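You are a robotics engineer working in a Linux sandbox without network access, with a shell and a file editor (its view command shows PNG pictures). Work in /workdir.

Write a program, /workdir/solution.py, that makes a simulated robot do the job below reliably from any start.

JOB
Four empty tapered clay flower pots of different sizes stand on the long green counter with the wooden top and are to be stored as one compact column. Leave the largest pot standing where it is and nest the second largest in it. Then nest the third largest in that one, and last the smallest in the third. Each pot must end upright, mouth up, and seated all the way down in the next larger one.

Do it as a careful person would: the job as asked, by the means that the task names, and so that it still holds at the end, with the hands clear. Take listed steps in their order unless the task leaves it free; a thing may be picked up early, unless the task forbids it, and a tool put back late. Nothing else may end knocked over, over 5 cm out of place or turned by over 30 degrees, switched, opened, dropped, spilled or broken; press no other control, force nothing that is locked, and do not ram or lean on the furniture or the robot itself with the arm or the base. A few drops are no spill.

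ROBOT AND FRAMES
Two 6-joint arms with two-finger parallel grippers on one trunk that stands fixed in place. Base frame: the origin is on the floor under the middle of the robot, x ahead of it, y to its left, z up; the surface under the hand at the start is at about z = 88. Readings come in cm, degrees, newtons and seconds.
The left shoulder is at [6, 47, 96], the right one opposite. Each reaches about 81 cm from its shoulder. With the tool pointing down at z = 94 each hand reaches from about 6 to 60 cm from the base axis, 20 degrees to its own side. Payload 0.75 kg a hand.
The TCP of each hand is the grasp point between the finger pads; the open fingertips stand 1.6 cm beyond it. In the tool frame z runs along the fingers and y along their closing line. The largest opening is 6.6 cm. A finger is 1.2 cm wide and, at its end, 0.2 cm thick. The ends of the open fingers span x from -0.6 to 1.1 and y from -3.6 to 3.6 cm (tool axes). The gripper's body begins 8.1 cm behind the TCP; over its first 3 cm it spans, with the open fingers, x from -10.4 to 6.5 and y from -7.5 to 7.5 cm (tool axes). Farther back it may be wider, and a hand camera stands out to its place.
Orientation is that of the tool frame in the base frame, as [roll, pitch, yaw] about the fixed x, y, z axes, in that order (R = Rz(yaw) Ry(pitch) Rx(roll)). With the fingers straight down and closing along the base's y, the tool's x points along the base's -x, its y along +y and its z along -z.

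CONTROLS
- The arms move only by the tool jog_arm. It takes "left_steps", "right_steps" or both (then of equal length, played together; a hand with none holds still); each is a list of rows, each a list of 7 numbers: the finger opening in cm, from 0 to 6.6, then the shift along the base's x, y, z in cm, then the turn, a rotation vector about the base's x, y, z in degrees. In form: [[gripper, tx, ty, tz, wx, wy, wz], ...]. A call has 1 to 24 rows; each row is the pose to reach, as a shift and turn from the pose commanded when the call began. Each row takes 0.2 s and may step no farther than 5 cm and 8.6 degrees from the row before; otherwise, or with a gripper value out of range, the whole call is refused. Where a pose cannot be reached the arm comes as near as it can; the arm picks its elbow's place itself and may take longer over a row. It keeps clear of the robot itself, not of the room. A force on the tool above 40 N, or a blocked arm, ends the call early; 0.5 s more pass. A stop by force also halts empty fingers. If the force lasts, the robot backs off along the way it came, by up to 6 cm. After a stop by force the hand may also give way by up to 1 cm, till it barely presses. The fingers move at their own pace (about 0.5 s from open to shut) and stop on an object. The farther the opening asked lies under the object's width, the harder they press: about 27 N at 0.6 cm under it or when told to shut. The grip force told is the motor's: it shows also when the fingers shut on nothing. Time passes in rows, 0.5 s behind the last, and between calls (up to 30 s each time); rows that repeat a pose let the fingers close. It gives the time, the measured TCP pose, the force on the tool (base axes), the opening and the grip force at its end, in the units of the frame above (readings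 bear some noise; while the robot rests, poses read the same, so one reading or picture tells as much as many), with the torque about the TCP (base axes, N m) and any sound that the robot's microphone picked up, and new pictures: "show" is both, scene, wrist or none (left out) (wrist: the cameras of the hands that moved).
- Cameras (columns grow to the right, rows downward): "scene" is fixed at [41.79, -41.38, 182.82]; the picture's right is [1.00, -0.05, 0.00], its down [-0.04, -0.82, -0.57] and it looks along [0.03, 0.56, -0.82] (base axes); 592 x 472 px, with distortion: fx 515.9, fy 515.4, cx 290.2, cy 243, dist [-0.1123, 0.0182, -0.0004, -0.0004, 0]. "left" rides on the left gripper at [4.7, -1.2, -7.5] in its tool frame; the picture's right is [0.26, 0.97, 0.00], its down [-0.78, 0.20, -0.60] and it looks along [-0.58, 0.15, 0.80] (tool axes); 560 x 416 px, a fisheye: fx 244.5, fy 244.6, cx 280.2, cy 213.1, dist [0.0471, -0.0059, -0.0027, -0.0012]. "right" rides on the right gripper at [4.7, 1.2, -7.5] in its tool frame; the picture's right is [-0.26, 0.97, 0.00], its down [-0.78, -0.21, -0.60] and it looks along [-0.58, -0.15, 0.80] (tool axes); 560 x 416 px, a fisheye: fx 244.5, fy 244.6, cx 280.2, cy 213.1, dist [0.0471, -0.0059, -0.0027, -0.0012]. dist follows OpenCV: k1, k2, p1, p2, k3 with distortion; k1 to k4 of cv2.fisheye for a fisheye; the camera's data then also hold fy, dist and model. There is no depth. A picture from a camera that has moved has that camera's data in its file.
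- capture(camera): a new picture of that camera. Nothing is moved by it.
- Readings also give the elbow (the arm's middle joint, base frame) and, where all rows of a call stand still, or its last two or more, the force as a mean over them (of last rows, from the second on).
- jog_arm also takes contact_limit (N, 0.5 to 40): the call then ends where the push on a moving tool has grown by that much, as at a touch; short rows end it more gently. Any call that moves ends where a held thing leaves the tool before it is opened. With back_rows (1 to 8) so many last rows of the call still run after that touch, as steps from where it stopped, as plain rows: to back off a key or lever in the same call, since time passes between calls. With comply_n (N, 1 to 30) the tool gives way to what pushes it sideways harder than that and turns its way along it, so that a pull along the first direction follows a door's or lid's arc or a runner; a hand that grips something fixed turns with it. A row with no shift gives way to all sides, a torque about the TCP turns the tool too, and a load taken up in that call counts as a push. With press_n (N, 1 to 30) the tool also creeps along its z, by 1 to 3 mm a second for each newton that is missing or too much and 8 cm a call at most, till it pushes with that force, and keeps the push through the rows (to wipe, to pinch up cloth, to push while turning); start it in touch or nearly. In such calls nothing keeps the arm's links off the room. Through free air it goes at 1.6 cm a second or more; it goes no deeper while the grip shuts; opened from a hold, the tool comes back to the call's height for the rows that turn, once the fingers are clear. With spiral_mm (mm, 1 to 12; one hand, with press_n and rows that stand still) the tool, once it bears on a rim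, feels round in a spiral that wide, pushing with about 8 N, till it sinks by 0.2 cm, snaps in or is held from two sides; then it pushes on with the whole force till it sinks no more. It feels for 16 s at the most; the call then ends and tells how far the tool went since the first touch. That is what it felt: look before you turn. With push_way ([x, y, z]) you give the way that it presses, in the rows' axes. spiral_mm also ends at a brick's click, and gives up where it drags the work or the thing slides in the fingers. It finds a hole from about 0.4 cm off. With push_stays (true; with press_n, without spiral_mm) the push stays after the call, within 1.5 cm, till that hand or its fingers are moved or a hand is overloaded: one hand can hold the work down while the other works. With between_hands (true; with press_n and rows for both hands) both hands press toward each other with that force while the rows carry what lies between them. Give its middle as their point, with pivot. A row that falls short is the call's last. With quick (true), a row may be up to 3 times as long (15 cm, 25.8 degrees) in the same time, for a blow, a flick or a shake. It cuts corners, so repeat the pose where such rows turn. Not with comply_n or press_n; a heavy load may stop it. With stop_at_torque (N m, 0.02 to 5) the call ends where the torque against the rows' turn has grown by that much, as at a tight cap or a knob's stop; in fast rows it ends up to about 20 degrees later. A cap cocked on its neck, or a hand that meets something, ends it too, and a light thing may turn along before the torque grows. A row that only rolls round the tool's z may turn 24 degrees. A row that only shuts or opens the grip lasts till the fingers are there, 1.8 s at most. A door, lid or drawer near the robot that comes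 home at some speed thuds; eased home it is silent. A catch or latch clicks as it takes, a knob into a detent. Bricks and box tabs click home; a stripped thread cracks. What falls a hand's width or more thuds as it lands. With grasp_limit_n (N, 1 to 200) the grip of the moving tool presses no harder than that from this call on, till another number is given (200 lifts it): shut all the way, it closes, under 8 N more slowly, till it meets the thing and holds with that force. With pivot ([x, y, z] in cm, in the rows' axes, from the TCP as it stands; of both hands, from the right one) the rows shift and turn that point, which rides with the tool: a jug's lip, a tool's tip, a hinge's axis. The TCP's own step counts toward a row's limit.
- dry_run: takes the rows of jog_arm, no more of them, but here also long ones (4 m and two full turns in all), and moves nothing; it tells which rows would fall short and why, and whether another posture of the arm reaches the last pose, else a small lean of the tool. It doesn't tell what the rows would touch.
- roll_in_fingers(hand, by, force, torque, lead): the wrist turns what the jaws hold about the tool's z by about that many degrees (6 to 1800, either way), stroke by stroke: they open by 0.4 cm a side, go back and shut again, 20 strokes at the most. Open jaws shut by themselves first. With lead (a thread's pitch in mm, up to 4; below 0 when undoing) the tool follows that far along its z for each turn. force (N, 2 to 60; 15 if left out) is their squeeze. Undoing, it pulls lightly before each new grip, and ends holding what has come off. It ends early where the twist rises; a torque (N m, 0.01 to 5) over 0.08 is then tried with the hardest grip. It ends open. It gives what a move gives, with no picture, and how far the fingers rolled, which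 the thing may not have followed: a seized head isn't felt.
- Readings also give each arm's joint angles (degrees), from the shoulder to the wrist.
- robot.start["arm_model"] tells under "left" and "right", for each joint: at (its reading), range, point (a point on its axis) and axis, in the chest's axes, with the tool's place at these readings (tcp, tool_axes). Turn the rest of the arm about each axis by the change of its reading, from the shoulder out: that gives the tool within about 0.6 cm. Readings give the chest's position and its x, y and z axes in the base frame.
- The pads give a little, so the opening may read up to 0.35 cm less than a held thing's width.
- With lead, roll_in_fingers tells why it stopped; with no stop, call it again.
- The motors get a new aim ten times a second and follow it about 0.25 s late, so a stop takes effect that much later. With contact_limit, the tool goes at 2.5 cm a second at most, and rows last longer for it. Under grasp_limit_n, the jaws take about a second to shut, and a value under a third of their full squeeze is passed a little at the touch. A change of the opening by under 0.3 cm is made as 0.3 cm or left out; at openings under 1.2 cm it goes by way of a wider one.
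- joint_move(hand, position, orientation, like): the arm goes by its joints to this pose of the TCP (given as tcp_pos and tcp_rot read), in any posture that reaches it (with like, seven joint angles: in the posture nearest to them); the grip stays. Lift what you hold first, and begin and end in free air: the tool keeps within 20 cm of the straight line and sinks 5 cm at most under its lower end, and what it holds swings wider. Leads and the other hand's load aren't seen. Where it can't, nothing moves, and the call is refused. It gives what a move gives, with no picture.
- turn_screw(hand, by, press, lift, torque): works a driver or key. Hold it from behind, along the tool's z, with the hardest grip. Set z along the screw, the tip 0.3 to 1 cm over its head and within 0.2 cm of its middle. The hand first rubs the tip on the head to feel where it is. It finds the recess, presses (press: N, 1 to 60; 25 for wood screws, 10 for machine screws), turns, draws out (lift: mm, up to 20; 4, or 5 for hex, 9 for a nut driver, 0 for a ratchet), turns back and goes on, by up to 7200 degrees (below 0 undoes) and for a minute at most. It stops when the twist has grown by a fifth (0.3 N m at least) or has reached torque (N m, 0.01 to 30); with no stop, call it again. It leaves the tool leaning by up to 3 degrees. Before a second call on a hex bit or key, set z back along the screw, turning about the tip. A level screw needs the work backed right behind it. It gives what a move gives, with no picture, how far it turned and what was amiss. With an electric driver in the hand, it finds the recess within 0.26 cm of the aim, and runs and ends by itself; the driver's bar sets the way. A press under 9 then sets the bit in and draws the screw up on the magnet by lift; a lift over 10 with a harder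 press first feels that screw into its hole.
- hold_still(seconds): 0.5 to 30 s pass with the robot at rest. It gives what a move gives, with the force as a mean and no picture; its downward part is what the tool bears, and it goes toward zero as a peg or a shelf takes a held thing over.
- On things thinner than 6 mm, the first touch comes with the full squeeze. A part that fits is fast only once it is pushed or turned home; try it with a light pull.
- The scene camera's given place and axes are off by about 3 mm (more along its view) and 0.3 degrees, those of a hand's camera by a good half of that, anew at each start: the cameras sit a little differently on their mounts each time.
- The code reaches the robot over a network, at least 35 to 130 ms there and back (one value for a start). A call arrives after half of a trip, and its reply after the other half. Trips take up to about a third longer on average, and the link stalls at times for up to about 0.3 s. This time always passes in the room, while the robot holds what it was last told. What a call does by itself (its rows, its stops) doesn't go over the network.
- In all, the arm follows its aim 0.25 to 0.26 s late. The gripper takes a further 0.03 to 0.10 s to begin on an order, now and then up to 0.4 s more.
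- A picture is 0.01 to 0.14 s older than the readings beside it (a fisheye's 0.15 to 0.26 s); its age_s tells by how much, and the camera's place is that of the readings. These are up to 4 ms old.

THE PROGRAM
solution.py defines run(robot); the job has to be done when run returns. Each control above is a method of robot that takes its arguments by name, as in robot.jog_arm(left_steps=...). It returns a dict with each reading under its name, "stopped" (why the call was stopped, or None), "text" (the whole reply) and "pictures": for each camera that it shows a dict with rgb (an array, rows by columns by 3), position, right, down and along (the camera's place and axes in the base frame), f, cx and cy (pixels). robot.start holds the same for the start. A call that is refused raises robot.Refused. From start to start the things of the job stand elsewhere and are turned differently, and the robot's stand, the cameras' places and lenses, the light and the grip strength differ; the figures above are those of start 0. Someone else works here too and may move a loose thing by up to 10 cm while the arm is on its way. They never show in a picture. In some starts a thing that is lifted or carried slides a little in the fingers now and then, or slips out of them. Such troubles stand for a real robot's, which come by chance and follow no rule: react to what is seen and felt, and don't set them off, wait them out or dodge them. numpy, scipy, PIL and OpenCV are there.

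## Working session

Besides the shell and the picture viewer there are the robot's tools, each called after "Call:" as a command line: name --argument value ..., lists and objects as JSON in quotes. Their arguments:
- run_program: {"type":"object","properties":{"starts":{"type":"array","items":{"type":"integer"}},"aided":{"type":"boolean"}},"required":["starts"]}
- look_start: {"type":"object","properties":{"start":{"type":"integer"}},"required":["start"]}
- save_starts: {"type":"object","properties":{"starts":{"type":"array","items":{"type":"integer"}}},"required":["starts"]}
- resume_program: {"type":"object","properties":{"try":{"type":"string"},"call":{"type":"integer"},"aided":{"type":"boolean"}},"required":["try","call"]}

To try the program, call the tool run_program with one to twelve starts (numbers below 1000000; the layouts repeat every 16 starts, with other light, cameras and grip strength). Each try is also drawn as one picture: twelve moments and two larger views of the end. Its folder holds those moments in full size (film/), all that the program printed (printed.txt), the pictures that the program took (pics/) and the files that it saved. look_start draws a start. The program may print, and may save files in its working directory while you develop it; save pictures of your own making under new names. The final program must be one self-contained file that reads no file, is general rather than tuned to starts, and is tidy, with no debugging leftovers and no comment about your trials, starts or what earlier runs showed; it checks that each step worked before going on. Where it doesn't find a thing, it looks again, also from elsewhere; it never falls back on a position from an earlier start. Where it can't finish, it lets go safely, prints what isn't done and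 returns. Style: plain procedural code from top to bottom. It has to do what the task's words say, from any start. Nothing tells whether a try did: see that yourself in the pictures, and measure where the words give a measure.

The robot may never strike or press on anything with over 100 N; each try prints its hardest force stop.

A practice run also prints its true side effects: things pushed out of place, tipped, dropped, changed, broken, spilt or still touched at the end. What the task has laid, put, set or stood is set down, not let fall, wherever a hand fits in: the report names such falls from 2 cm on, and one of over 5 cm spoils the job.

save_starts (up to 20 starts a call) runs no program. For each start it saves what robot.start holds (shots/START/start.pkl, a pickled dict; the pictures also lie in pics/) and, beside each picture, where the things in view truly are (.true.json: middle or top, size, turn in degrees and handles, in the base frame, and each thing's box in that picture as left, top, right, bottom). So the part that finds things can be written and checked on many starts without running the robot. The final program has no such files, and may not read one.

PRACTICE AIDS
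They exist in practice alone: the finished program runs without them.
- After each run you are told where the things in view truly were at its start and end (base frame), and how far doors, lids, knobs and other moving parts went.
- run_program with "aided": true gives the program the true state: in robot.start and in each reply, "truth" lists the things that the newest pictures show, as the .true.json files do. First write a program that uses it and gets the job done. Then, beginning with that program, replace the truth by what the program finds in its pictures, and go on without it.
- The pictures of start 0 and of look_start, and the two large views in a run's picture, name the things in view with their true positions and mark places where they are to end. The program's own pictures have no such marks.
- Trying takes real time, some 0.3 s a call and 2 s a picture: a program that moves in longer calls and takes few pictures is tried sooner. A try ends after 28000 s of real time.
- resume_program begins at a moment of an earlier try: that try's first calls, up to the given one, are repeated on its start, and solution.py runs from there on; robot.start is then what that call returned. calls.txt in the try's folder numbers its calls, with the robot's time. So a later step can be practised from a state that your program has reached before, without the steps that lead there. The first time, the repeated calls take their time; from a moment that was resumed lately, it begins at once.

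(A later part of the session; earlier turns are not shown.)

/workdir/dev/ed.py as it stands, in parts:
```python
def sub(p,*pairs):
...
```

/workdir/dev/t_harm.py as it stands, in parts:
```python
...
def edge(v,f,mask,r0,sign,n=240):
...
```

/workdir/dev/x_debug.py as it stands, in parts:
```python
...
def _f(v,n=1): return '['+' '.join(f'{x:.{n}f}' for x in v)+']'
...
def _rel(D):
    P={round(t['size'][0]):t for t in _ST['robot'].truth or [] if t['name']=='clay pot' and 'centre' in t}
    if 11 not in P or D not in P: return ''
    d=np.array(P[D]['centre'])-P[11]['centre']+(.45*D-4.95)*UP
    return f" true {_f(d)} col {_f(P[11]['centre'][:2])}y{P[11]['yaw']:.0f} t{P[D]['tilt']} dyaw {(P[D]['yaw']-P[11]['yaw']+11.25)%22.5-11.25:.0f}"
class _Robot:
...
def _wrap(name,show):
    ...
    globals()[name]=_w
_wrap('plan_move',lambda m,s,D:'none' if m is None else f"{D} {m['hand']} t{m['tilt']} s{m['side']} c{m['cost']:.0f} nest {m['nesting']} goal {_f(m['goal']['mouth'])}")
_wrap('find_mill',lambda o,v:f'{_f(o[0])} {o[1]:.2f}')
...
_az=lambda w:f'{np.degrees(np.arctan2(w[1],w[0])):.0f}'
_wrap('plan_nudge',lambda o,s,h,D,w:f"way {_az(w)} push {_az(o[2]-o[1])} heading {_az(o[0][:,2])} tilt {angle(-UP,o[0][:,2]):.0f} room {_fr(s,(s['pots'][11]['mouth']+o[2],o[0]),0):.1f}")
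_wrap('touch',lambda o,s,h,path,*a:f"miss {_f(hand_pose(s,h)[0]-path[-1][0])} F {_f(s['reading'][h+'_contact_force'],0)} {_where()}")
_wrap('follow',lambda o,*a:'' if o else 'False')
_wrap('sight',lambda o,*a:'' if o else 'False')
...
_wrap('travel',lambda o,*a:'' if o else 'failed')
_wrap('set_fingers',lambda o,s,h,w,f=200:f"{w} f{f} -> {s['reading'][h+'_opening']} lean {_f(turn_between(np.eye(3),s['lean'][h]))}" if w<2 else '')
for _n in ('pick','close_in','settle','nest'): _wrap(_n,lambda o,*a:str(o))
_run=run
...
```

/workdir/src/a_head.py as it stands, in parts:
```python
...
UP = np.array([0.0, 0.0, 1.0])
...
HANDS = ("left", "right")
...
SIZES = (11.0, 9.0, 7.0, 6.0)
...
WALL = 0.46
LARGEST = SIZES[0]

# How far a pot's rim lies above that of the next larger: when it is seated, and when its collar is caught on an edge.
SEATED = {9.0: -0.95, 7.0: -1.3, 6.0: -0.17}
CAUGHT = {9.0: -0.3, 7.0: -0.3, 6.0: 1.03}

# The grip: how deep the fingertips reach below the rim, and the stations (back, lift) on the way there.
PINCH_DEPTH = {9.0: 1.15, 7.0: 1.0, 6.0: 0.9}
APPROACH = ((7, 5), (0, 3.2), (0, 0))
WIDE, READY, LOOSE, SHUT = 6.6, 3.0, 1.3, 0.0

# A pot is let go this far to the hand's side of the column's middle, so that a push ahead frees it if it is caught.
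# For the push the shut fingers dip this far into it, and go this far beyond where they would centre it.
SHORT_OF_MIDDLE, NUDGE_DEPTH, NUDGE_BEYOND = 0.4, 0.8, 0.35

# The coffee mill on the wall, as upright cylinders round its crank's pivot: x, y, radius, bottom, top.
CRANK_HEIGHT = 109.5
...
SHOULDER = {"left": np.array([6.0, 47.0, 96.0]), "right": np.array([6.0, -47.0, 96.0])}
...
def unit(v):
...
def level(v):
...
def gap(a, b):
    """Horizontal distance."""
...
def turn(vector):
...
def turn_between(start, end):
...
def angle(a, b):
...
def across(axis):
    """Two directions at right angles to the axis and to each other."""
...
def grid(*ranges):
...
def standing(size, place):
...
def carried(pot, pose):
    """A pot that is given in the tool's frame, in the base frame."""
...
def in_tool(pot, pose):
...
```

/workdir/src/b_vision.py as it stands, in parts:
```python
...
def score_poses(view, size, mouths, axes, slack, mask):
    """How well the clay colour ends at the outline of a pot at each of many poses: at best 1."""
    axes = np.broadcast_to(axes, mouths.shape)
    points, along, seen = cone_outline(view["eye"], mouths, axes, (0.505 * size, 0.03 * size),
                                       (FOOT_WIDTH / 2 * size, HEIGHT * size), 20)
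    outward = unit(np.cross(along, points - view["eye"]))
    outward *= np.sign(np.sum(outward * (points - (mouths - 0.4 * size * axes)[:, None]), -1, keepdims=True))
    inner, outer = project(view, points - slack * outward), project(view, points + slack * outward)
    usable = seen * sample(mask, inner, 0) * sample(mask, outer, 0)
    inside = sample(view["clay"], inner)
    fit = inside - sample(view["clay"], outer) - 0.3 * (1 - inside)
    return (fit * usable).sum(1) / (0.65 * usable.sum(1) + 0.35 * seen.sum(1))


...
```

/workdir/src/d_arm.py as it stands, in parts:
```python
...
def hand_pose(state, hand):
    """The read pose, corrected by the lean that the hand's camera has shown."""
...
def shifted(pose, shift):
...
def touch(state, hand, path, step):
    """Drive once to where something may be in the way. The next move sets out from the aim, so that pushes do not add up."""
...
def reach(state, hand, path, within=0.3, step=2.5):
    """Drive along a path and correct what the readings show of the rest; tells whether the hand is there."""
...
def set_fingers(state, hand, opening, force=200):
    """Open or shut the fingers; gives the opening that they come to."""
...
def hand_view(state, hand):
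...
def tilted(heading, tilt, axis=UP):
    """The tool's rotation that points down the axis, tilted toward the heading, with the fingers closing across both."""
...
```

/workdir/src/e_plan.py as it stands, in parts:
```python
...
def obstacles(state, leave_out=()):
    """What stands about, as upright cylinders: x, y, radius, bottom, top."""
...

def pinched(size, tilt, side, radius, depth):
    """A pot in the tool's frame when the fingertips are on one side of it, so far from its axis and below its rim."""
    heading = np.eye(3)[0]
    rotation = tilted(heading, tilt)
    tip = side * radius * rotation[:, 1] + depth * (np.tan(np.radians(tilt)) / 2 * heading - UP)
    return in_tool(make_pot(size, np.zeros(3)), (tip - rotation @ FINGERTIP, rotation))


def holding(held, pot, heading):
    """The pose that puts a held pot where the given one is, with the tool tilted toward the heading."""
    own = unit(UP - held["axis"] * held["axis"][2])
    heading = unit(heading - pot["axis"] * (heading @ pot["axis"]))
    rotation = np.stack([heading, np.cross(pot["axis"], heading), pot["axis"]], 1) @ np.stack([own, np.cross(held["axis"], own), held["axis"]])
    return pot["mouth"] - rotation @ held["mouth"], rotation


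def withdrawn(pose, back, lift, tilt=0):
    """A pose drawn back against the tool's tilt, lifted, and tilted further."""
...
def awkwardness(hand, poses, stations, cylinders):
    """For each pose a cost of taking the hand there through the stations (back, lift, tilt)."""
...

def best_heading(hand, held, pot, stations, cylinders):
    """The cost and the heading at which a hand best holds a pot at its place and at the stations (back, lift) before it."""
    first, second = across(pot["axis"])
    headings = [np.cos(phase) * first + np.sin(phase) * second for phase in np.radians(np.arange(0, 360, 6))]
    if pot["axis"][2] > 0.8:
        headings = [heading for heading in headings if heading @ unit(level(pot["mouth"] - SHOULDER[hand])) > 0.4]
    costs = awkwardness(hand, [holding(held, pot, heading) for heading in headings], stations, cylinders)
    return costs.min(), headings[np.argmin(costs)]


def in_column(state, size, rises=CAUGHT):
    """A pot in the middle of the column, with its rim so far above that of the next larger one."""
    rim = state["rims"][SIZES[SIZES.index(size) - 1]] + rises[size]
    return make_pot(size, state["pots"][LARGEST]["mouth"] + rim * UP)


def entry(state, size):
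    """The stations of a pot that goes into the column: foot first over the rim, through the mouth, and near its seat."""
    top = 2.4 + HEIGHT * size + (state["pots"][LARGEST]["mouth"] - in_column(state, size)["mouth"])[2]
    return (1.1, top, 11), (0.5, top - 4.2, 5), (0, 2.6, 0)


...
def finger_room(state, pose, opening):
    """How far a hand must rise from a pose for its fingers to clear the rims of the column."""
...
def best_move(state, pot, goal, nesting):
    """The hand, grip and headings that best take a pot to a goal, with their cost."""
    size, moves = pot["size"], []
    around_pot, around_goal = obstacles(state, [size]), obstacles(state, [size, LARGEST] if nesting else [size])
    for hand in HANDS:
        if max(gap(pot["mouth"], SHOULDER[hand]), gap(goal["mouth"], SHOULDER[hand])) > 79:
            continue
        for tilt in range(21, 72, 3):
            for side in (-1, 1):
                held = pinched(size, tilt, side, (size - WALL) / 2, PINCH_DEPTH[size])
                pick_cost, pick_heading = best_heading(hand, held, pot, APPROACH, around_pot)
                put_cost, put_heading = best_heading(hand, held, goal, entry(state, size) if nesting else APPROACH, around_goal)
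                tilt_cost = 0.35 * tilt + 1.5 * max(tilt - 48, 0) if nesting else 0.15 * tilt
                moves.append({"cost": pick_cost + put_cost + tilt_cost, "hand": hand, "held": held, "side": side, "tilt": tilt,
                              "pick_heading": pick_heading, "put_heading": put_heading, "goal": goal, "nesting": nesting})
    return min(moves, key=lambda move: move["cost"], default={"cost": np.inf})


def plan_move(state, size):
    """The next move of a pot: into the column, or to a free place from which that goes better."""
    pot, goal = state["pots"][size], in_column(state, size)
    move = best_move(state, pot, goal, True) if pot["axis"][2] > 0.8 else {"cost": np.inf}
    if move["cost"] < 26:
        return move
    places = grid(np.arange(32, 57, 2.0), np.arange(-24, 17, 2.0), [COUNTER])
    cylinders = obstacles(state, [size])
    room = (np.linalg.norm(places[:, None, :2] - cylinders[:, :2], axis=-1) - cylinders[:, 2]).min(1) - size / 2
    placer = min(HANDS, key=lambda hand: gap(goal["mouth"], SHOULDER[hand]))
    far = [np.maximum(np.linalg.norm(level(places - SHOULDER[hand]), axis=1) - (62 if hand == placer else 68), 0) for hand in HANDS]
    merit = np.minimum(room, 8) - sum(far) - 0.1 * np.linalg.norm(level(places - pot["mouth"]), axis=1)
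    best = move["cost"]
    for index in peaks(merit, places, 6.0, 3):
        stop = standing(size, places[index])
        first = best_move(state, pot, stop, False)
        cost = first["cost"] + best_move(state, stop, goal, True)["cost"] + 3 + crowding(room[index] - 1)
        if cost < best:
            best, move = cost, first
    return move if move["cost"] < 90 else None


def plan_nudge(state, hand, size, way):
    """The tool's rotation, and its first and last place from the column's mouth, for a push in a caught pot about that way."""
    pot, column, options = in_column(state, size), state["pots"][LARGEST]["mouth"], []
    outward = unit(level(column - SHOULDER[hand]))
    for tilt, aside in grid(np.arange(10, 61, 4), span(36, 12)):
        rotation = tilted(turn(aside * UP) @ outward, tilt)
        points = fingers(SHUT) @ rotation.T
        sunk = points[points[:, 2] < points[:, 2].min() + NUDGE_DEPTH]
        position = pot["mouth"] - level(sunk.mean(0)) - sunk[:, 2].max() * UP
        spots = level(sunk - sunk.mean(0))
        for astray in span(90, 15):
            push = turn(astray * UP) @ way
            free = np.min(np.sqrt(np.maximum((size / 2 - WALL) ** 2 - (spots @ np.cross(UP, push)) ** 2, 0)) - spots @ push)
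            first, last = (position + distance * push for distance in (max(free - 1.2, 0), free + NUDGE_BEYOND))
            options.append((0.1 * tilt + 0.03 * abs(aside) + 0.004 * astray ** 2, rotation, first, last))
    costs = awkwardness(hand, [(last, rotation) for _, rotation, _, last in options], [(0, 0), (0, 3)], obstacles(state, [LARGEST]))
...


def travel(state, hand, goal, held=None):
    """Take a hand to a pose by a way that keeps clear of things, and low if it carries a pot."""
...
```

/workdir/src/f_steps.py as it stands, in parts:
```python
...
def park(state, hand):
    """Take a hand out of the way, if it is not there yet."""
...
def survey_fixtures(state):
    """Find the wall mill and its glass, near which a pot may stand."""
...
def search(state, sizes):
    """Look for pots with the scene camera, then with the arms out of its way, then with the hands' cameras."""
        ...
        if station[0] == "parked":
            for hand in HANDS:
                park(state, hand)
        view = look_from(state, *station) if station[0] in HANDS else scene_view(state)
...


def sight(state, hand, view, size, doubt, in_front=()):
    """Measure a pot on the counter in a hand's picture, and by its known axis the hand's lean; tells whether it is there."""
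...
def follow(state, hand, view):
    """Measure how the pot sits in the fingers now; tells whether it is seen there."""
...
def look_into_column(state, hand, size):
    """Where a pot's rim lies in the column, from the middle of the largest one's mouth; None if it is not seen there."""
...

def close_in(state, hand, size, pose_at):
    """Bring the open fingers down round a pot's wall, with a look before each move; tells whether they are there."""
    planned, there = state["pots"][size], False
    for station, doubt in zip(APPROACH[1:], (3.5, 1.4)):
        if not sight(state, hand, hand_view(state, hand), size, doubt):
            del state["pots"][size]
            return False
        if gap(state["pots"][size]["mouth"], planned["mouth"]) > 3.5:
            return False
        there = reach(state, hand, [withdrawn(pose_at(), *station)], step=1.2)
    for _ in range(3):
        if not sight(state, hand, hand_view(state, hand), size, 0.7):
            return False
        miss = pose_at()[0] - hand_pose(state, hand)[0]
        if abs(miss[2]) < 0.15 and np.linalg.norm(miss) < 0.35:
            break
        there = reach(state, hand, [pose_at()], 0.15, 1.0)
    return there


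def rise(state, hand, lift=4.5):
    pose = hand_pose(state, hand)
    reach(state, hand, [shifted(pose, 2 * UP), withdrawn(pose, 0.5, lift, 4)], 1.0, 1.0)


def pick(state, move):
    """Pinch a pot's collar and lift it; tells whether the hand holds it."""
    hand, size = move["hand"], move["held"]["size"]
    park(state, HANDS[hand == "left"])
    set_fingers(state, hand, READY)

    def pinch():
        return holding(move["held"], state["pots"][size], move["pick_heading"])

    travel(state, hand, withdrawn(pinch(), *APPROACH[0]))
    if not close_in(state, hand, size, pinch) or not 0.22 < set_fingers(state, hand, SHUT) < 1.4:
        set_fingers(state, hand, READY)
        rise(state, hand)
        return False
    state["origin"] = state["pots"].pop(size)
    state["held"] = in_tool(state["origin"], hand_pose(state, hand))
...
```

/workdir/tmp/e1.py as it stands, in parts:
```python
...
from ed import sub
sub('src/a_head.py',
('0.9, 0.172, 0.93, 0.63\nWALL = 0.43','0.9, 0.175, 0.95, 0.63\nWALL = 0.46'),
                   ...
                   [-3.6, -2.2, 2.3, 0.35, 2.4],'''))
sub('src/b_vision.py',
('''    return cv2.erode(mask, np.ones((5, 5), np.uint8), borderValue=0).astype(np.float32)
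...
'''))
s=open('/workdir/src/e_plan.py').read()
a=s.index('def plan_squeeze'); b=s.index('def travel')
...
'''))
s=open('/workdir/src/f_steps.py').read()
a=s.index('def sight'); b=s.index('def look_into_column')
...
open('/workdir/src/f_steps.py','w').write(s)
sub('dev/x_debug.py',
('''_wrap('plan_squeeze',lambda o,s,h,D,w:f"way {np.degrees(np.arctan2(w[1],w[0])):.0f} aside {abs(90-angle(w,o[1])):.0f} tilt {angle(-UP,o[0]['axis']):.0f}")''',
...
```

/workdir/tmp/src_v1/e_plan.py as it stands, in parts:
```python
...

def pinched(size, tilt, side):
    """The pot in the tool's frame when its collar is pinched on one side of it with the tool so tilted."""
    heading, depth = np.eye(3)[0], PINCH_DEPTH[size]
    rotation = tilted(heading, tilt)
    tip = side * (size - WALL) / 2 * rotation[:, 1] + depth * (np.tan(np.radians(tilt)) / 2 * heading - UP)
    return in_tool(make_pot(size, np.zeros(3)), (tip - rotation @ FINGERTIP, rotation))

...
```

Call:
run_program --starts '[8,0,13]' --aided true

```text
start 8: the program ran to its end; ended at 149 s after 105 calls; force stops 0; side effects: none; picture: runs/015_start8/film.png
truly, at the start (base frame, cm): clay pot middle [32.8, 4.8, 92.0], turned -7.0 degrees; clay pot top [46.6, -5.0, 88.5], turned 82.0 degrees; clay pot middle [50.2, -28.8, 91.1], turned 179.0 degrees; clay pot top [32.8, 4.8, 88.5], turned -7.0 degrees; clay pot middle [36.1, -31.2, 90.7], turned -96.0 degrees; clay pot top [50.2, -28.8, 88.5], turned 179.0 degrees; batter jug middle [36.9, 39.8, 93.0], turned 30.0 degrees; waffle iron lid middle [47.8, 67.0, 98.0], turned to -0.0 degrees (shut 0.0, open 105.0); waffle iron middle [49.5, 67.0, 92.7], turned -90.0 degrees; coffee mill crank middle [65.6, -33.8, 109.5], turned to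 0.0 degrees (shut 0.0, open 360.0); clay pot middle [46.6, -5.0, 92.9], turned 82.0 degrees; cream jug middle [62.6, 32.6, 94.0], turned 10.0 degrees
truly, at the end (base frame, cm): clay pot middle [32.8, 4.8, 92.0], turned -7.0 degrees; clay pot top [48.9, -8.8, 88.5], turned 60.0 degrees; clay pot middle [50.2, -28.8, 91.1], turned 179.0 degrees; clay pot top [32.8, 4.8, 88.5], turned -7.0 degrees; clay pot middle [36.1, -31.2, 90.7], turned -96.0 degrees; clay pot top [50.2, -28.8, 88.5], turned 179.0 degrees; clay pot middle [48.9, -8.8, 92.9], turned 60.0 degrees; batter jug middle [36.9, 39.8, 93.0], turned 30.0 degrees; coffee mill crank middle [65.6, -33.8, 109.5], turned to 0.0 degrees (shut 0.0, open 360.0); grounds glass middle [69.7, -30.0, 92.3], turned -90.0 degrees; waffle iron lid middle [47.8, 67.0, 98.0], turned to -0.0 degrees (shut 0.0, open 105.0); Bougies drawer middle [49.2, -35.0, 75.6], slid to 0.0 (shut 0.0, open 40.9); waffle iron middle [49.5, 67.0, 92.7], turned -90.0 degrees; cream jug middle [62.6, 32.6, 94.0], turned 10.0 degrees; Moules drawer middle [49.1, -35.0, 63.7], slid to 0.0 (shut 0.0, open 40.9)
truly, parts that move: waffle iron lid turns from 0 (shut) to 105 (open) degrees: -0 at the start, -0 to -0 on the way, -0 at the end; coffee mill crank turns from 0 (shut) to 360 (open) degrees: 0 at the start, 0 to 0 on the way, 0 at the end; Bougies drawer slides from 0 (shut) to 409 (open) mm: 0 at the start, 0 to 0 on the way, 0 at the end; Bouchons drawer slides from 0 (shut) to 409 (open) mm: 0 at the start, 0 to 0 on the way, 0 at the end; Moules drawer slides from 0 (shut) to 409 (open) mm: 0 at the start, 0 to 0 on the way, 0 at the end
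right 24 -1 8
True
F1.5 a-20 w 0.83 f 3.9 ph 20 yaw -3 d [ 0.3 -0.3  0.1]
F1.5 a-12 w 0.47 f 3.4 ph 1 yaw -14 d [ 1.2 -0.6  0.1]
F1.5 a-4 w 0.47 f 4.2 ph -0 yaw -7 d [ 0.7 -1.   0.1]
F1.5 a4 w 0.61 f 1.5 ph -7 yaw -5 d [ 0.6 -1.3  0.1]
F1.5 a12 w 0.76 f 2.4 ph -13 yaw -3 d [ 0.5 -1.5  0.1]
F1.5 a20 w 0.76 f 23.3 ph -17 yaw 0 d [ 0.3 -1.5  0.1]
F4 a20 w 0.76 f 25.5 ph -19 yaw -1 d [ 0.4 -1.7  0.1]
F4 a12 w 0.47 f 4.8 ph 0 yaw 10 d [-0.2 -2.5  0.1]
F4 a4 w 0.47 f 4.2 ph 0 yaw 2 d [ 0.4 -2.7  0.1]
F4 a-4 w 0.47 f 4.6 ph 0 yaw -6 d [ 1.1 -3.   0.1]
F4 a-12 w 0.47 f 3.8 ph 0 yaw -14 d [ 1.7 -3.3  0. ]
F4 a-20 w 0.47 f 3.8 ph 0 yaw -22 d [ 2.3 -3.7  0.1]

start 0: the program ran to its end; ended at 182 s after 116 calls; force stops 0; side effects: none; picture: runs/015_start0/film.png
truly, at the start (base frame, cm): clay pot middle [38.8, 6.1, 92.0], turned 137.0 degrees; clay pot top [58.9, 3.8, 88.5], turned 113.0 degrees; clay pot middle [67.5, -15.3, 91.1], turned -100.0 degrees; clay pot top [38.8, 6.1, 88.5], turned 137.0 degrees; clay pot middle [43.6, -11.6, 90.7], turned -49.0 degrees; clay pot top [67.5, -15.3, 88.5], turned -100.0 degrees; batter jug middle [41.9, 54.8, 93.0], turned 30.0 degrees; coffee mill crank middle [70.5, -18.8, 109.5], turned to 0.0 degrees (shut 0.0, open 360.0); clay pot middle [58.9, 3.8, 92.9], turned 113.0 degrees
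truly, at the end (base frame, cm): clay pot middle [38.8, 6.1, 92.0], turned 137.0 degrees; clay pot top [59.1, 1.1, 88.5], turned 84.0 degrees; clay pot middle [67.5, -15.3, 91.1], turned -100.0 degrees; clay pot top [38.8, 6.1, 88.5], turned 137.0 degrees; clay pot middle [43.6, -11.6, 90.7], turned -49.0 degrees; clay pot top [67.5, -15.3, 88.5], turned -100.0 degrees; clay pot middle [59.1, 1.1, 92.9], turned 84.0 degrees; coffee mill crank middle [70.5, -18.8, 109.5], turned to 0.0 degrees (shut 0.0, open 360.0); slice of bread middle [37.4, -63.0, 88.7]; kettle lid middle [60.1, -53.5, 109.5], turned to -0.0 degrees (shut 0.0, open 82.0); grounds glass middle [78.2, -19.9, 92.3], turned -90.0 degrees; Bougies drawer middle [54.2, -20.0, 75.6], slid to 0.0 (shut 0.0, open 40.9); kettle switch middle [50.3, -58.7, 91.8], turned to 0.0 degrees (shut 0.0, open 14.0); kettle middle [60.0, -56.3, 99.4], turned -90.0 degrees; slice of bread middle [37.4, -78.0, 88.7]; kettle base middle [60.0, -53.2, 89.1], turned -90.0 degrees
truly, parts that move: coffee mill crank turns from 0 (shut) to 360 (open) degrees: 0 at the start, 0 to 0 on the way, 0 at the end; Bougies drawer slides from 0 (shut) to 409 (open) mm: 0 at the start, 0 to 0 on the way, 0 at the end; Bouchons drawer slides from 0 (shut) to 409 (open) mm: 0 at the start, 0 to 0 on the way, 0 at the end; Moules drawer slides from 0 (shut) to 409 (open) mm: 0 at the start, 0 to 0 on the way, 0 at the end; kettle switch turns from 0 (shut) to 14 (open) degrees: 0 at the start, 0 to 0 on the way, 0 at the end; kettle lid turns from 0 (shut) to 82 (open) degrees: -0 at the start, -0 to -0 on the way, -0 at the end
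left 51 -1 17
True
F1.5 a-20 w 0.97 f 2.8 ph -16 yaw -1 d [-0.1  0.   0.1]
F1.5 a-12 w 0.77 f 2.8 ph 12 yaw -9 d [ 0.1 -0.7  0.1]
F1.5 a-4 w 0.46 f 2.6 ph 1 yaw -13 d [ 0.1 -1.   0.1]
F1.5 a4 w 0.62 f 18.8 ph -7 yaw -13 d [ 0.1 -1.1  0.1]
F1.5 a12 w 0.9 f 3.6 ph -12 yaw -9 d [-0.1 -0.9  0.1]
F1.5 a20 w 0.97 f 8.4 ph -21 yaw -11 d [ 0.1 -1.1  0.1]
F4 a20 w 1.01 f 10.5 ph 21 yaw -14 d [ 0.3 -1.3  0.1]
F4 a12 w 0.97 f 3.1 ph -20 yaw -17 d [ 0.5 -1.5  0.1]
F4 a4 w 0.75 f 5.3 ph -12 yaw -17 d [ 0.5 -1.5  0.1]
F4 a-4 w 0.44 f 5.2 ph 0 yaw -13 d [ 0.1 -1.4  0.1]
F4 a-12 w 0.46 f 4.1 ph 1 yaw -21 d [ 0.1 -2.   0. ]
F4 a-20 w 0.46 f 3.8 ph 1 yaw -29 d [ 0.2 -2.7  0. ]

start 13: the program ran to its end; ended at 156 s after 103 calls; force stops 0; side effects: none; picture: runs/015_start13/film.png
truly, at the start (base frame, cm): clay pot middle [29.4, 4.8, 92.0], turned 1.0 degrees; clay pot middle [56.4, -30.0, 91.1], turned 97.0 degrees; clay pot top [29.4, 4.8, 88.5], turned 1.0 degrees; clay pot middle [39.9, -38.2, 90.7], turned -70.0 degrees; clay pot top [56.4, -30.0, 88.5], turned 97.0 degrees; waffle iron lid middle [47.8, 57.0, 98.0], turned to -0.0 degrees (shut 0.0, open 105.0); batter jug middle [36.9, 29.8, 93.0], turned 30.0 degrees; clay pot middle [48.3, -14.5, 92.9], turned 15.0 degrees; waffle iron middle [49.5, 57.0, 92.7], turned -90.0 degrees; coffee mill crank middle [65.5, -43.8, 109.5], turned to 0.0 degrees (shut 0.0, open 360.0)
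truly, at the end (base frame, cm): clay pot middle [29.4, 4.8, 92.0], turned 1.0 degrees; clay pot top [45.1, -12.8, 88.5], turned 1.0 degrees; clay pot middle [56.4, -30.0, 91.1], turned 97.0 degrees; clay pot top [29.4, 4.8, 88.5], turned 1.0 degrees; clay pot middle [39.9, -38.2, 90.7], turned -70.0 degrees; clay pot top [56.4, -30.0, 88.5], turned 97.0 degrees; clay pot middle [45.1, -12.8, 92.9], turned 1.0 degrees; waffle iron lid middle [47.8, 57.0, 98.0], turned to -0.0 degrees (shut 0.0, open 105.0); batter jug middle [36.9, 29.8, 93.0], turned 30.0 degrees; waffle iron middle [49.5, 57.0, 92.7], turned -90.0 degrees; Bouchons drawer middle [49.2, 15.0, 75.6], slid to 0.0 (shut 0.0, open 40.9); cream jug middle [62.6, 22.6, 94.0], turned 10.0 degrees; coffee mill crank middle [65.5, -43.8, 109.5], turned to 0.0 degrees (shut 0.0, open 360.0); grounds glass middle [69.1, -40.0, 92.3], turned -90.0 degrees
truly, parts that move: waffle iron lid turns from 0 (shut) to 105 (open) degrees: -0 at the start, -0 to -0 on the way, -0 at the end; coffee mill crank turns from 0 (shut) to 360 (open) degrees: 0 at the start, 0 to 0 on the way, 0 at the end; Bouchons drawer slides from 0 (shut) to 409 (open) mm: 0 at the start, 0 to 0 on the way, 0 at the end; Bougies drawer slides from 0 (shut) to 409 (open) mm: 0 at the start, 0 to 0 on the way, 0 at the end
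right 24 1 7
True
F1.5 a-20 w 0.7 f 2.8 ph 10 yaw -5 d [-0.4 -0.1  0.1]
F1.5 a-12 w 0.46 f 3.9 ph 2 yaw -6 d [-0.5  0.   0.1]
F1.5 a-4 w 0.6 f 1.1 ph -5 yaw -4 d [-0.5  0.3  0.1]
F1.5 a4 w 0.46 f 3.6 ph 0 yaw 9 d [0.  1.2 0.1]
F1.5 a12 w 0.46 f 3.4 ph 0 yaw 17 d [0.1 1.9 0.1]
F1.5 a20 w 0.58 f 0.8 ph -3 yaw 21 d [0.  2.2 0.1]
F4 a20 w 0.46 f 4.2 ph 1 yaw 25 d [-0.1  2.6  0.1]
F4 a12 w 0.48 f 4.0 ph 0 yaw 17 d [-0.7  2.3  0.1]
F4 a4 w 0.48 f 4.5 ph 1 yaw 10 d [-1.3  2.   0.1]
F4 a-4 w 0.48 f 4.5 ph 1 yaw 1 d [-2.   1.8  0.1]
F4 a-12 w 0.46 f 4.8 ph 2 yaw -6 d [-2.6  1.7  0.1]
F4 a-20 w 0.46 f 4.2 ph 2 yaw -14 d [-3.2  1.7  0.1]
```

```bash
cd /workdir; python dev/t_phase.py | cut -c1-2500; cat dev/lg.py | head -40
```

```text
9 0:-1.0 0:-0.9 6:-0.3 7:-0.3 8:0.4 8:0.5 9:0.5 10:-0.3 10:-0.2 11:-0.2 11:0.5 12:-0.2 13:-0.2 15:-0.2 17:-0.2 18:-0.3 18:-0.2
7 0:-1.3 0:-1.2 14:-0.3 15:-0.3 17:-0.3 21:-0.3 22:-0.3
6 0:0.7 0:0.9 0:1.0 12:1.7 14:1.7 14:1.8 15:3.4 21:1.9
[('0080', 9, 0.73, 10), ('0088', 9, 0.4, 22), ('0090', 9, 0.42, 21), ('0090', 7, 0.92, 2), ('0090', 7, 0.88, -1), ('00913', 9, 0.41, -22), ('00913', 7, 0.41, -20), ('00913', 6, 0.67, 11), ('00913', 6, 0.6, 14), ('00913', 6, 0.58, 15), ('00913', 6, 0.43, -21), ('0093', 9, 0.41, -22), ('0093', 7, 0.61, -21), ('0098', 7, 0.61, -22), ('0098', 7, 0.68, 17), ('0098', 7, 0.58, -22), ('0098', 7, 0.68, 15), ('0098', 7, 0.61, 21), ('0098', 7, 0.72, 16), ('0098', 7, 0.58, -22), ('01113', 9, 0.41, -22), ('01113', 7, 0.38, -21), ('01113', 6, 0.6, 14), ('0113', 9, 0.41, -21), ('0113', 7, 0.65, -17), ('0113', 6, 0.78, 8), ('0116', 9, 0.68, -13), ('0118', 9, 0.76, -17), ('01413', 9, 0.41, -22), ('01413', 7, 0.43, -20), ('01413', 6, 0.7, 5), ('0143', 9, 0.41, -21), ('0143', 7, 0.82, 3), ('0143', 6, 0.48, -20), ('0146', 9, 0.9, -3),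 ('0146', 7, 0.4, 21), ('0148', 9, 0.76, 1), ('0148', 7, 0.58, 22)]
import pickle,cv2,numpy as np,sys
from vis import S,draw
from mont import mont
def load(run):
    L=pickle.load(open(f'/workdir/runs/{run}/log.pkl','rb')); return L
def view(L,i):
    e=L[i]; shot=dict(e[2]); shot['rgb']=cv2.imdecode(shot['rgb'],1); v=S.make_view(shot,*e[3]); v['rgb']=shot['rgb']; v['truth']=e[4]; v['args']=e[3]; v['where']=e[5]; return v
def fits(L,i): return [e for e in L if e[0]=='fit' and e[1]==i]
def mask(v,e): return np.unpackbits(e[5])[:v['open'].size].reshape(v['open'].shape).astype(np.float32)
def show(v,F,label,scale=1.2):
    im=draw(v['rgb'],v,[f for f,r in F if not r],scale,rim=[f for f,r in F if r],mask=v['open'] if v['args'] else None)
    if v['args']: im=im[:int(340*scale),int(50*scale):int(510*scale)]
    im=im.copy(); cv2.putText(im,label,(5,18),0,.55,(255,255,255),2); return im
if __name__=='__main__':
    o=[]; sc=1.2; cols=3
    for a in sys.argv[1:]:
        if a.startswith('x'): sc=float(a[1:])
        elif a.startswith('c'): cols=int(a[1:])
        elif '_' in a: L=load(a); run=a
        else:
            v=view(L,int(a)); F=fits(L,int(a))
            o.append(show(v,[(e[7],e[6]) for e in F],f"{run[4:]} {a} "+' '.join(f"{e[7]['size']:.0f}:{e[7]['match']:.2f}" for e in F),sc))
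    mont(o,'/workdir/tmp/a.png',cols)
```

```bash
cd /workdir; cp -r src tmp/src_v3; python - <<'E'
import sys; sys.path.insert(0,'dev')
from ed import sub
sub('src/a_head.py',
('''# How far a pot's rim lies above that of the next larger: when it is seated, and when its collar is caught on an edge.
SEATED = {9.0: -0.95, 7.0: -1.3, 6.0: -0.17}
CAUGHT = {9.0: -0.3, 7.0: -0.3, 6.0: 1.03}
''','''# A pot's wall has eight flats, and it sinks all the way only with its flats along those of the next larger pot.
# The fingers shut to less than FLAT on a flat. Below: how far a rim lies above the next larger one, seated and caught.
FLAT_TO_FLAT, FLAT = 45, 0.52
SEATED = {9.0: -0.92, 7.0: -1.25, 6.0: 0.9}
CAUGHT = {9.0: -0.25, 7.0: -0.3, 6.0: 1.75}
'''),
('PINCH_DEPTH = {9.0: 1.15,','PINCH_DEPTH = {11.0: 1.2, 9.0: 1.15,'),
('''# A pot is let go this far to the hand's side of the column's middle, so that a push ahead frees it if it is caught.
# For the push the shut fingers dip this far into it, and go this far beyond where they would centre it.
SHORT_OF_MIDDLE, NUDGE_DEPTH, NUDGE_BEYOND = 0.4, 0.8, 0.35

''',''))
s=open('src/e_plan.py').read()
a=s.index('def plan_nudge'); b=s.index('def travel')
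s=s[:a]+s[b:]
open('src/e_plan.py','w').write(s)
sub('src/e_plan.py',
('''def pinched(size, tilt, side, radius, depth):
    """A pot in the tool's frame when the fingertips are on one side of it, so far from its axis and below its rim."""
    heading = np.eye(3)[0]
    rotation = tilted(heading, tilt)
    tip = side * radius * rotation[:, 1] + depth * (np.tan(np.radians(tilt)) / 2 * heading - UP)
''','''def pinched(size, tilt, side):
    """A pot in the tool's frame when the fingers are on its collar at one side."""
    heading = np.eye(3)[0]
    rotation = tilted(heading, tilt)
    tip = side * (size - WALL) / 2 * rotation[:, 1] + PINCH_DEPTH[size] * (np.tan(np.radians(tilt)) / 2 * heading - UP)
'''),
('''with the tool tilted toward the heading."""
    own = unit(UP - held["axis"] * held["axis"][2])''','''with the pads along the heading."""
    own = unit(np.cross([0, 1, 0], held["axis"]))'''),
('''def best_heading(hand, held, pot, stations, cylinders):
    """The cost and the heading at which a hand best holds a pot at its place and at the stations (back, lift) before it."""
    first, second = across(pot["axis"])
    headings = [np.cos(phase) * first + np.sin(phase) * second for phase in np.radians(np.arange(0, 360, 6))]
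    if pot["axis"][2] > 0.8:
        headings = [heading for heading in headings if heading @ unit(level(pot["mouth"] - SHOULDER[hand])) > 0.4]
''','''def best_heading(hand, held, pot, stations, cylinders, flat=None):
    """The cost and the heading at which a hand best holds a pot at its place and at the stations before it.

    With the direction of a flat, only headings along that pot's flats count.
    """
    first, step = (across(pot["axis"])[0], 6) if flat is None else (flat, FLAT_TO_FLAT)
    headings = [turn(aside * pot["axis"]) @ first for aside in range(0, 360, step)]
    if pot["axis"][2] > 0.8:
        headings = [heading for heading in headings if heading @ unit(level(pot["mouth"] - SHOULDER[hand])) > 0.4]
'''),
('''def in_column(state, size, rises=CAUGHT):''','''def in_column(state, size, rises=PINCH_DEPTH):'''),
('''(0.5, top - 4.2, 5), (0, 2.6, 0)''','''(0.5, top - 4.2, 5), (0, 1.3, 0)'''),
('''pinched(size, tilt, side, (size - WALL) / 2, PINCH_DEPTH[size])''','pinched(size, tilt, side)'),
('''                put_cost, put_heading = best_heading(hand, held, goal, entry(state, size) if nesting else APPROACH, around_goal)
''','''                put_cost, put_heading = best_heading(hand, held, goal, stations, around_goal, flat)
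'''),
('''    for hand in HANDS:
        if max(gap''','''    stations, flat = (entry(state, size), state["flat"]) if nesting else (APPROACH, None)
    for hand in HANDS:
        if max(gap'''),
('''def plan_move(state, size):''','''def plan_pinch(state):
    """The hand, grip and heading that best take the largest pot by its collar."""
    pot, cylinders, moves = state["pots"][LARGEST], obstacles(state, [LARGEST]), []
    for hand in HANDS:
        for tilt, side in grid(range(21, 72, 3), [-1, 1]):
            held = pinched(LARGEST, tilt, side)
            cost, heading = best_heading(hand, held, pot, APPROACH, cylinders)
            moves.append({"cost": cost + 0.35 * tilt, "hand": hand, "held": held, "pick_heading": heading})
    return min(moves, key=lambda move: move["cost"])


def plan_move(state, size):'''))
s=open('src/f_steps.py').read()
a=s.index('def close_in'); 
s=s[:a]+'''def close_in(state, hand, size, pose_at):
    """Bring the open fingers down to a pot, with a look before each move; tells whether they are there."""
    planned = state["pots"][size]
    if not travel(state, hand, withdrawn(pose_at(), *APPROACH[0])):
        return False
    for station, doubt in zip(APPROACH[1:], (3.5, 1.4)):
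        if not sight(state, hand, hand_view(state, hand), size, doubt) or gap(state["pots"][size]["mouth"], planned["mouth"]) > 3.5:
            return False
        reach(state, hand, [withdrawn(pose_at(), *station)], step=1.2)
    return True


def adjust(state, hand, size, pose_at, doubt):
    """Look and correct until the hand is at its pose on a pot; tells whether it is."""
    for tries_left in range(3, -1, -1):
        if not sight(state, hand, hand_view(state, hand), size, doubt):
            return False
        (position, rotation), goal, doubt = hand_pose(state, hand), pose_at(), 0.7
        miss = goal[0] - position
        if not tries_left or abs(miss[2]) < 0.15 and np.linalg.norm(miss) < 0.35 and angle(rotation[:, 1], goal[1][:, 1]) < 4:
            break
        reach(state, hand, [goal], 0.15, 1.0)
    return np.linalg.norm(miss) < 0.7


def rise(state, hand, lift=4.5):
    pose = hand_pose(state, hand)
    reach(state, hand, [shifted(pose, 2 * UP), withdrawn(pose, 0.5, lift, 4)], 1.0, 1.0)


def pinch(state, move, on_flat):
    """Shut the fingers on a pot's collar, if asked on a flat of it; tells whether they hold it.

    A pinch near a flat turns the pot square to the pads. On a corner it does not, so the hand then moves round the pot.
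    """
    hand, held, heading = move["hand"], move["held"], move["pick_heading"]
    size = held["size"]
    park(state, HANDS[hand == "left"])
    set_fingers(state, hand, READY)

    def pose_at(aside=0):
        return holding(held, state["pots"][size], turn(aside * UP) @ heading)

    if close_in(state, hand, size, pose_at):
        costs = awkwardness(hand, [pose_at(-20), pose_at(20)], [(0, 0)], obstacles(state, [size]))
        way = (-20, 20)[np.argmin(costs)]
        asides = (0,) if not on_flat else (0, 0, way, way, way / 2, way / 2)
        for count, aside in enumerate(asides, 1):
            if not adjust(state, hand, size, lambda: pose_at(aside), 0.7 if count == 1 else 1.4):
                break
            width = set_fingers(state, hand, SHUT)
            if 0.22 < width < (FLAT if count < len(asides) else 1.4):
                return True
            set_fingers(state, hand, READY)
    rise(state, hand)
    del state["pots"][size]
    return False


def let_go(state, hand):
    """Loosen the fingers and draw them up from the pot."""
    set_fingers(state, hand, LOOSE)
    state["held"] = None
    rise(state, hand)


def feel_flat(state):
    """Feel which way the flats of the largest pot run, and leave it at its place."""
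    for _ in range(3):
        if not search(state, [LARGEST]):
            return
        move = plan_pinch(state)
        if pinch(state, move, True):
            hand = move["hand"]
            state["flat"] = unit(np.cross(hand_pose(state, hand)[1][:, 1], UP))
            sight(state, hand, hand_view(state, hand), LARGEST, 1.4)
            let_go(state, hand)
            return


def pick(state, move):
    """Pinch a pot's collar and lift it; tells whether the hand holds it."""
    hand = move["hand"]
    if not pinch(state, move, move["nesting"]):
        return False
    state["origin"] = state["pots"].pop(move["held"]["size"])
    state["held"] = in_tool(state["origin"], hand_pose(state, hand))
    reach(state, hand, [shifted(hand_pose(state, hand), 2.2 * UP)], 0.8, 0.8)
    follow(state, hand, hand_view(state, hand))
    return state["held"] is not None


def set_down(state, hand, goal):
    """Stand the held pot on the counter."""
    size = goal["size"]
    heading = best_heading(hand, state["held"], goal, APPROACH, obstacles(state))[1]
    travel(state, hand, shifted(holding(state["held"], goal, heading), 2.2 * UP), state["held"])
    follow(state, hand, hand_view(state, hand))
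    if state["held"]:
        pose = holding(state["held"], goal, heading)
        reach(state, hand, [shifted(pose, 0.8 * UP)], 0.4, 1.0)
        touch(state, hand, [shifted(pose, -0.5 * UP)], 0.4)
        state["pots"][size] = standing(size, carried(state["held"], hand_pose(state, hand))["mouth"])
        let_go(state, hand)


def lower_into_column(state, move):
    """Carry the held pot to the column, lower it as far as the fingers go and let it go."""
    hand, side, size, heading = move["hand"], move["side"], state["held"]["size"], move["put_heading"]
    stations = entry(state, size)

    def seat():
        return holding(state["held"], in_column(state, size), heading)

    def check(doubt):
        view = hand_view(state, hand)
        follow(state, hand, view)
        return state["held"] and sight(state, hand, view, LARGEST, doubt, [carried(state["held"], hand_pose(state, hand))])

    aside = -side * unit(level(seat()[1][:, 1]))
    travel(state, hand, shifted(withdrawn(seat(), 9, stations[0][1], 5), (3 + size / 2) * aside), state["held"])
    if not check(3.5):
        return
    reach(state, hand, [withdrawn(seat(), *stations[0])], 0.4, 1.2)
    for before, station in zip(stations, stations[1:]):
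        check(1.4)
        if state["held"] is None:
            return
        reach(state, hand, [withdrawn(seat(), *before), withdrawn(seat(), *station)], 0.3, 1.0)
    check(0.8)
    if state["held"] is None:
        return
    touch(state, hand, [shifted(seat(), max(finger_room(state, seat(), LOOSE), 0) * UP)], 0.4)
    let_go(state, hand)


def settle(state, hand, size):
    """Check that a pot lies in the column, and how deep; tells whether it is in the column."""
    outer = state["rims"][SIZES[SIZES.index(size) - 1]]
    set_fingers(state, hand, READY)
    rim = look_into_column(state, hand, size)
    if rim is None:
        return False
    seated = rim[2] - outer < (SEATED[size] + CAUGHT[size]) / 2
    if not seated:
        print(f"Not done: the pot of {size:.0f} cm is in the column, but not all the way down.")
    state["rims"][size] = outer + (SEATED if seated else CAUGHT)[size]
    return True


def nest(state, size):
    """Bring one pot into the column, trying anew after whatever goes wrong; tells whether it is there."""
    for _ in range(8):
        if not search(state, [LARGEST, size]):
            return False
        move = plan_move(state, size)
        if move is None:
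            return False
        if not pick(state, move):
            continue
        if not move["nesting"]:
            set_down(state, move["hand"], move["goal"])
            continue
        lower_into_column(state, move)
        if state["held"] is not None:
            set_down(state, move["hand"], state["origin"])
            del state["pots"][LARGEST]
        elif settle(state, move["hand"], size):
            return True
    return False


def run(robot):
    state = {"robot": robot, "reading": robot.start, "pots": {}, "rims": {LARGEST: 0.0}, "flat": None, "held": None,
             "fixtures": np.zeros((0, 5)), "aim": {}, "lean": {hand: np.eye(3) for hand in HANDS}, "opening": {hand: WIDE for hand in HANDS}}
    search(state, SIZES)
    survey_fixtures(state)
    feel_flat(state)
    for index, size in enumerate(SIZES[1:], 1):
        if not nest(state, size):
            print("Not done: the pots of", ", ".join(f"{rest:.0f} cm" for rest in SIZES[index:]), "are not nested.")
            break
    for hand in HANDS:
        park(state, hand)
'''
open('src/f_steps.py','w').write(s)
sub('src/b_vision.py',('/ (0.65 * usable.sum(1) + 0.35 * seen.sum(1))','/ (0.65 * usable.sum(1) + 0.35 * seen.sum(1) + 1e-9)'))
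s=open('dev/x_debug.py').read()
s=s.replace("dyaw {(P[D]['yaw']-P[11]['yaw']+11.25)%22.5-11.25:.0f}","dyaw {(P[D]['yaw']-P[11]['yaw']+22.5)%45-22.5:.0f}")
a=s.index("_wrap('plan_nudge'"); b=s.index("_wrap('touch'")
s=s[:a]+'''_wrap('plan_pinch',lambda m,s:f"{m['hand']} c{m['cost']:.0f} t{angle(UP,-m['held']['axis']):.0f} h{_az(m['pick_heading'])}")
'''+s[b:]
s=s.replace("_wrap('follow'","_wrap('adjust',lambda o,*a:'' if o else 'False')\n_wrap('follow'")
s=s.replace('''lean {_f(turn_between(np.eye(3),s['lean'][h]))}" if w<2 else '')''','''lean {_f(turn_between(np.eye(3),s['lean'][h]))} az {_az(np.cross(hand_pose(s,h)[1][:,1],UP))}" if w<2 else '')''')
s=s.replace('''c{m['cost']:.0f} nest {m['nesting']} goal''','''c{m['cost']:.0f} h{_az(m['pick_heading'])}>{_az(m['put_heading'])} nest {m['nesting']} goal''')
s=s.replace("('pick','close_in','settle','nest')","('pinch','pick','close_in','settle','nest')")
open('dev/x_debug.py','w').write(s)
E
cat > dev/tr.sh <<'E'
#!/bin/bash
for r in "$@"; do echo "== $r"; grep -v ' view ' /workdir/runs/$r/trace.txt | grep -E "STOP|failed|False|none|plan_move|look_into_column:|plan_pinch|touch:|Error|set_fingers: 0" | sed -E 's/set_fingers: 0.0 f200 -> ([0-9.]+) .* az /w\1@/; s/<lower_into_column|<nest|<run//g' | cut -c1-150 | awk '/ w[0-9.]+@/{printf "%s ",$2; n=1; next} {if(n)print ""; n=0; print}'; done
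E
python build.py dev/x_debug.py
```

```text
1138 lines
```

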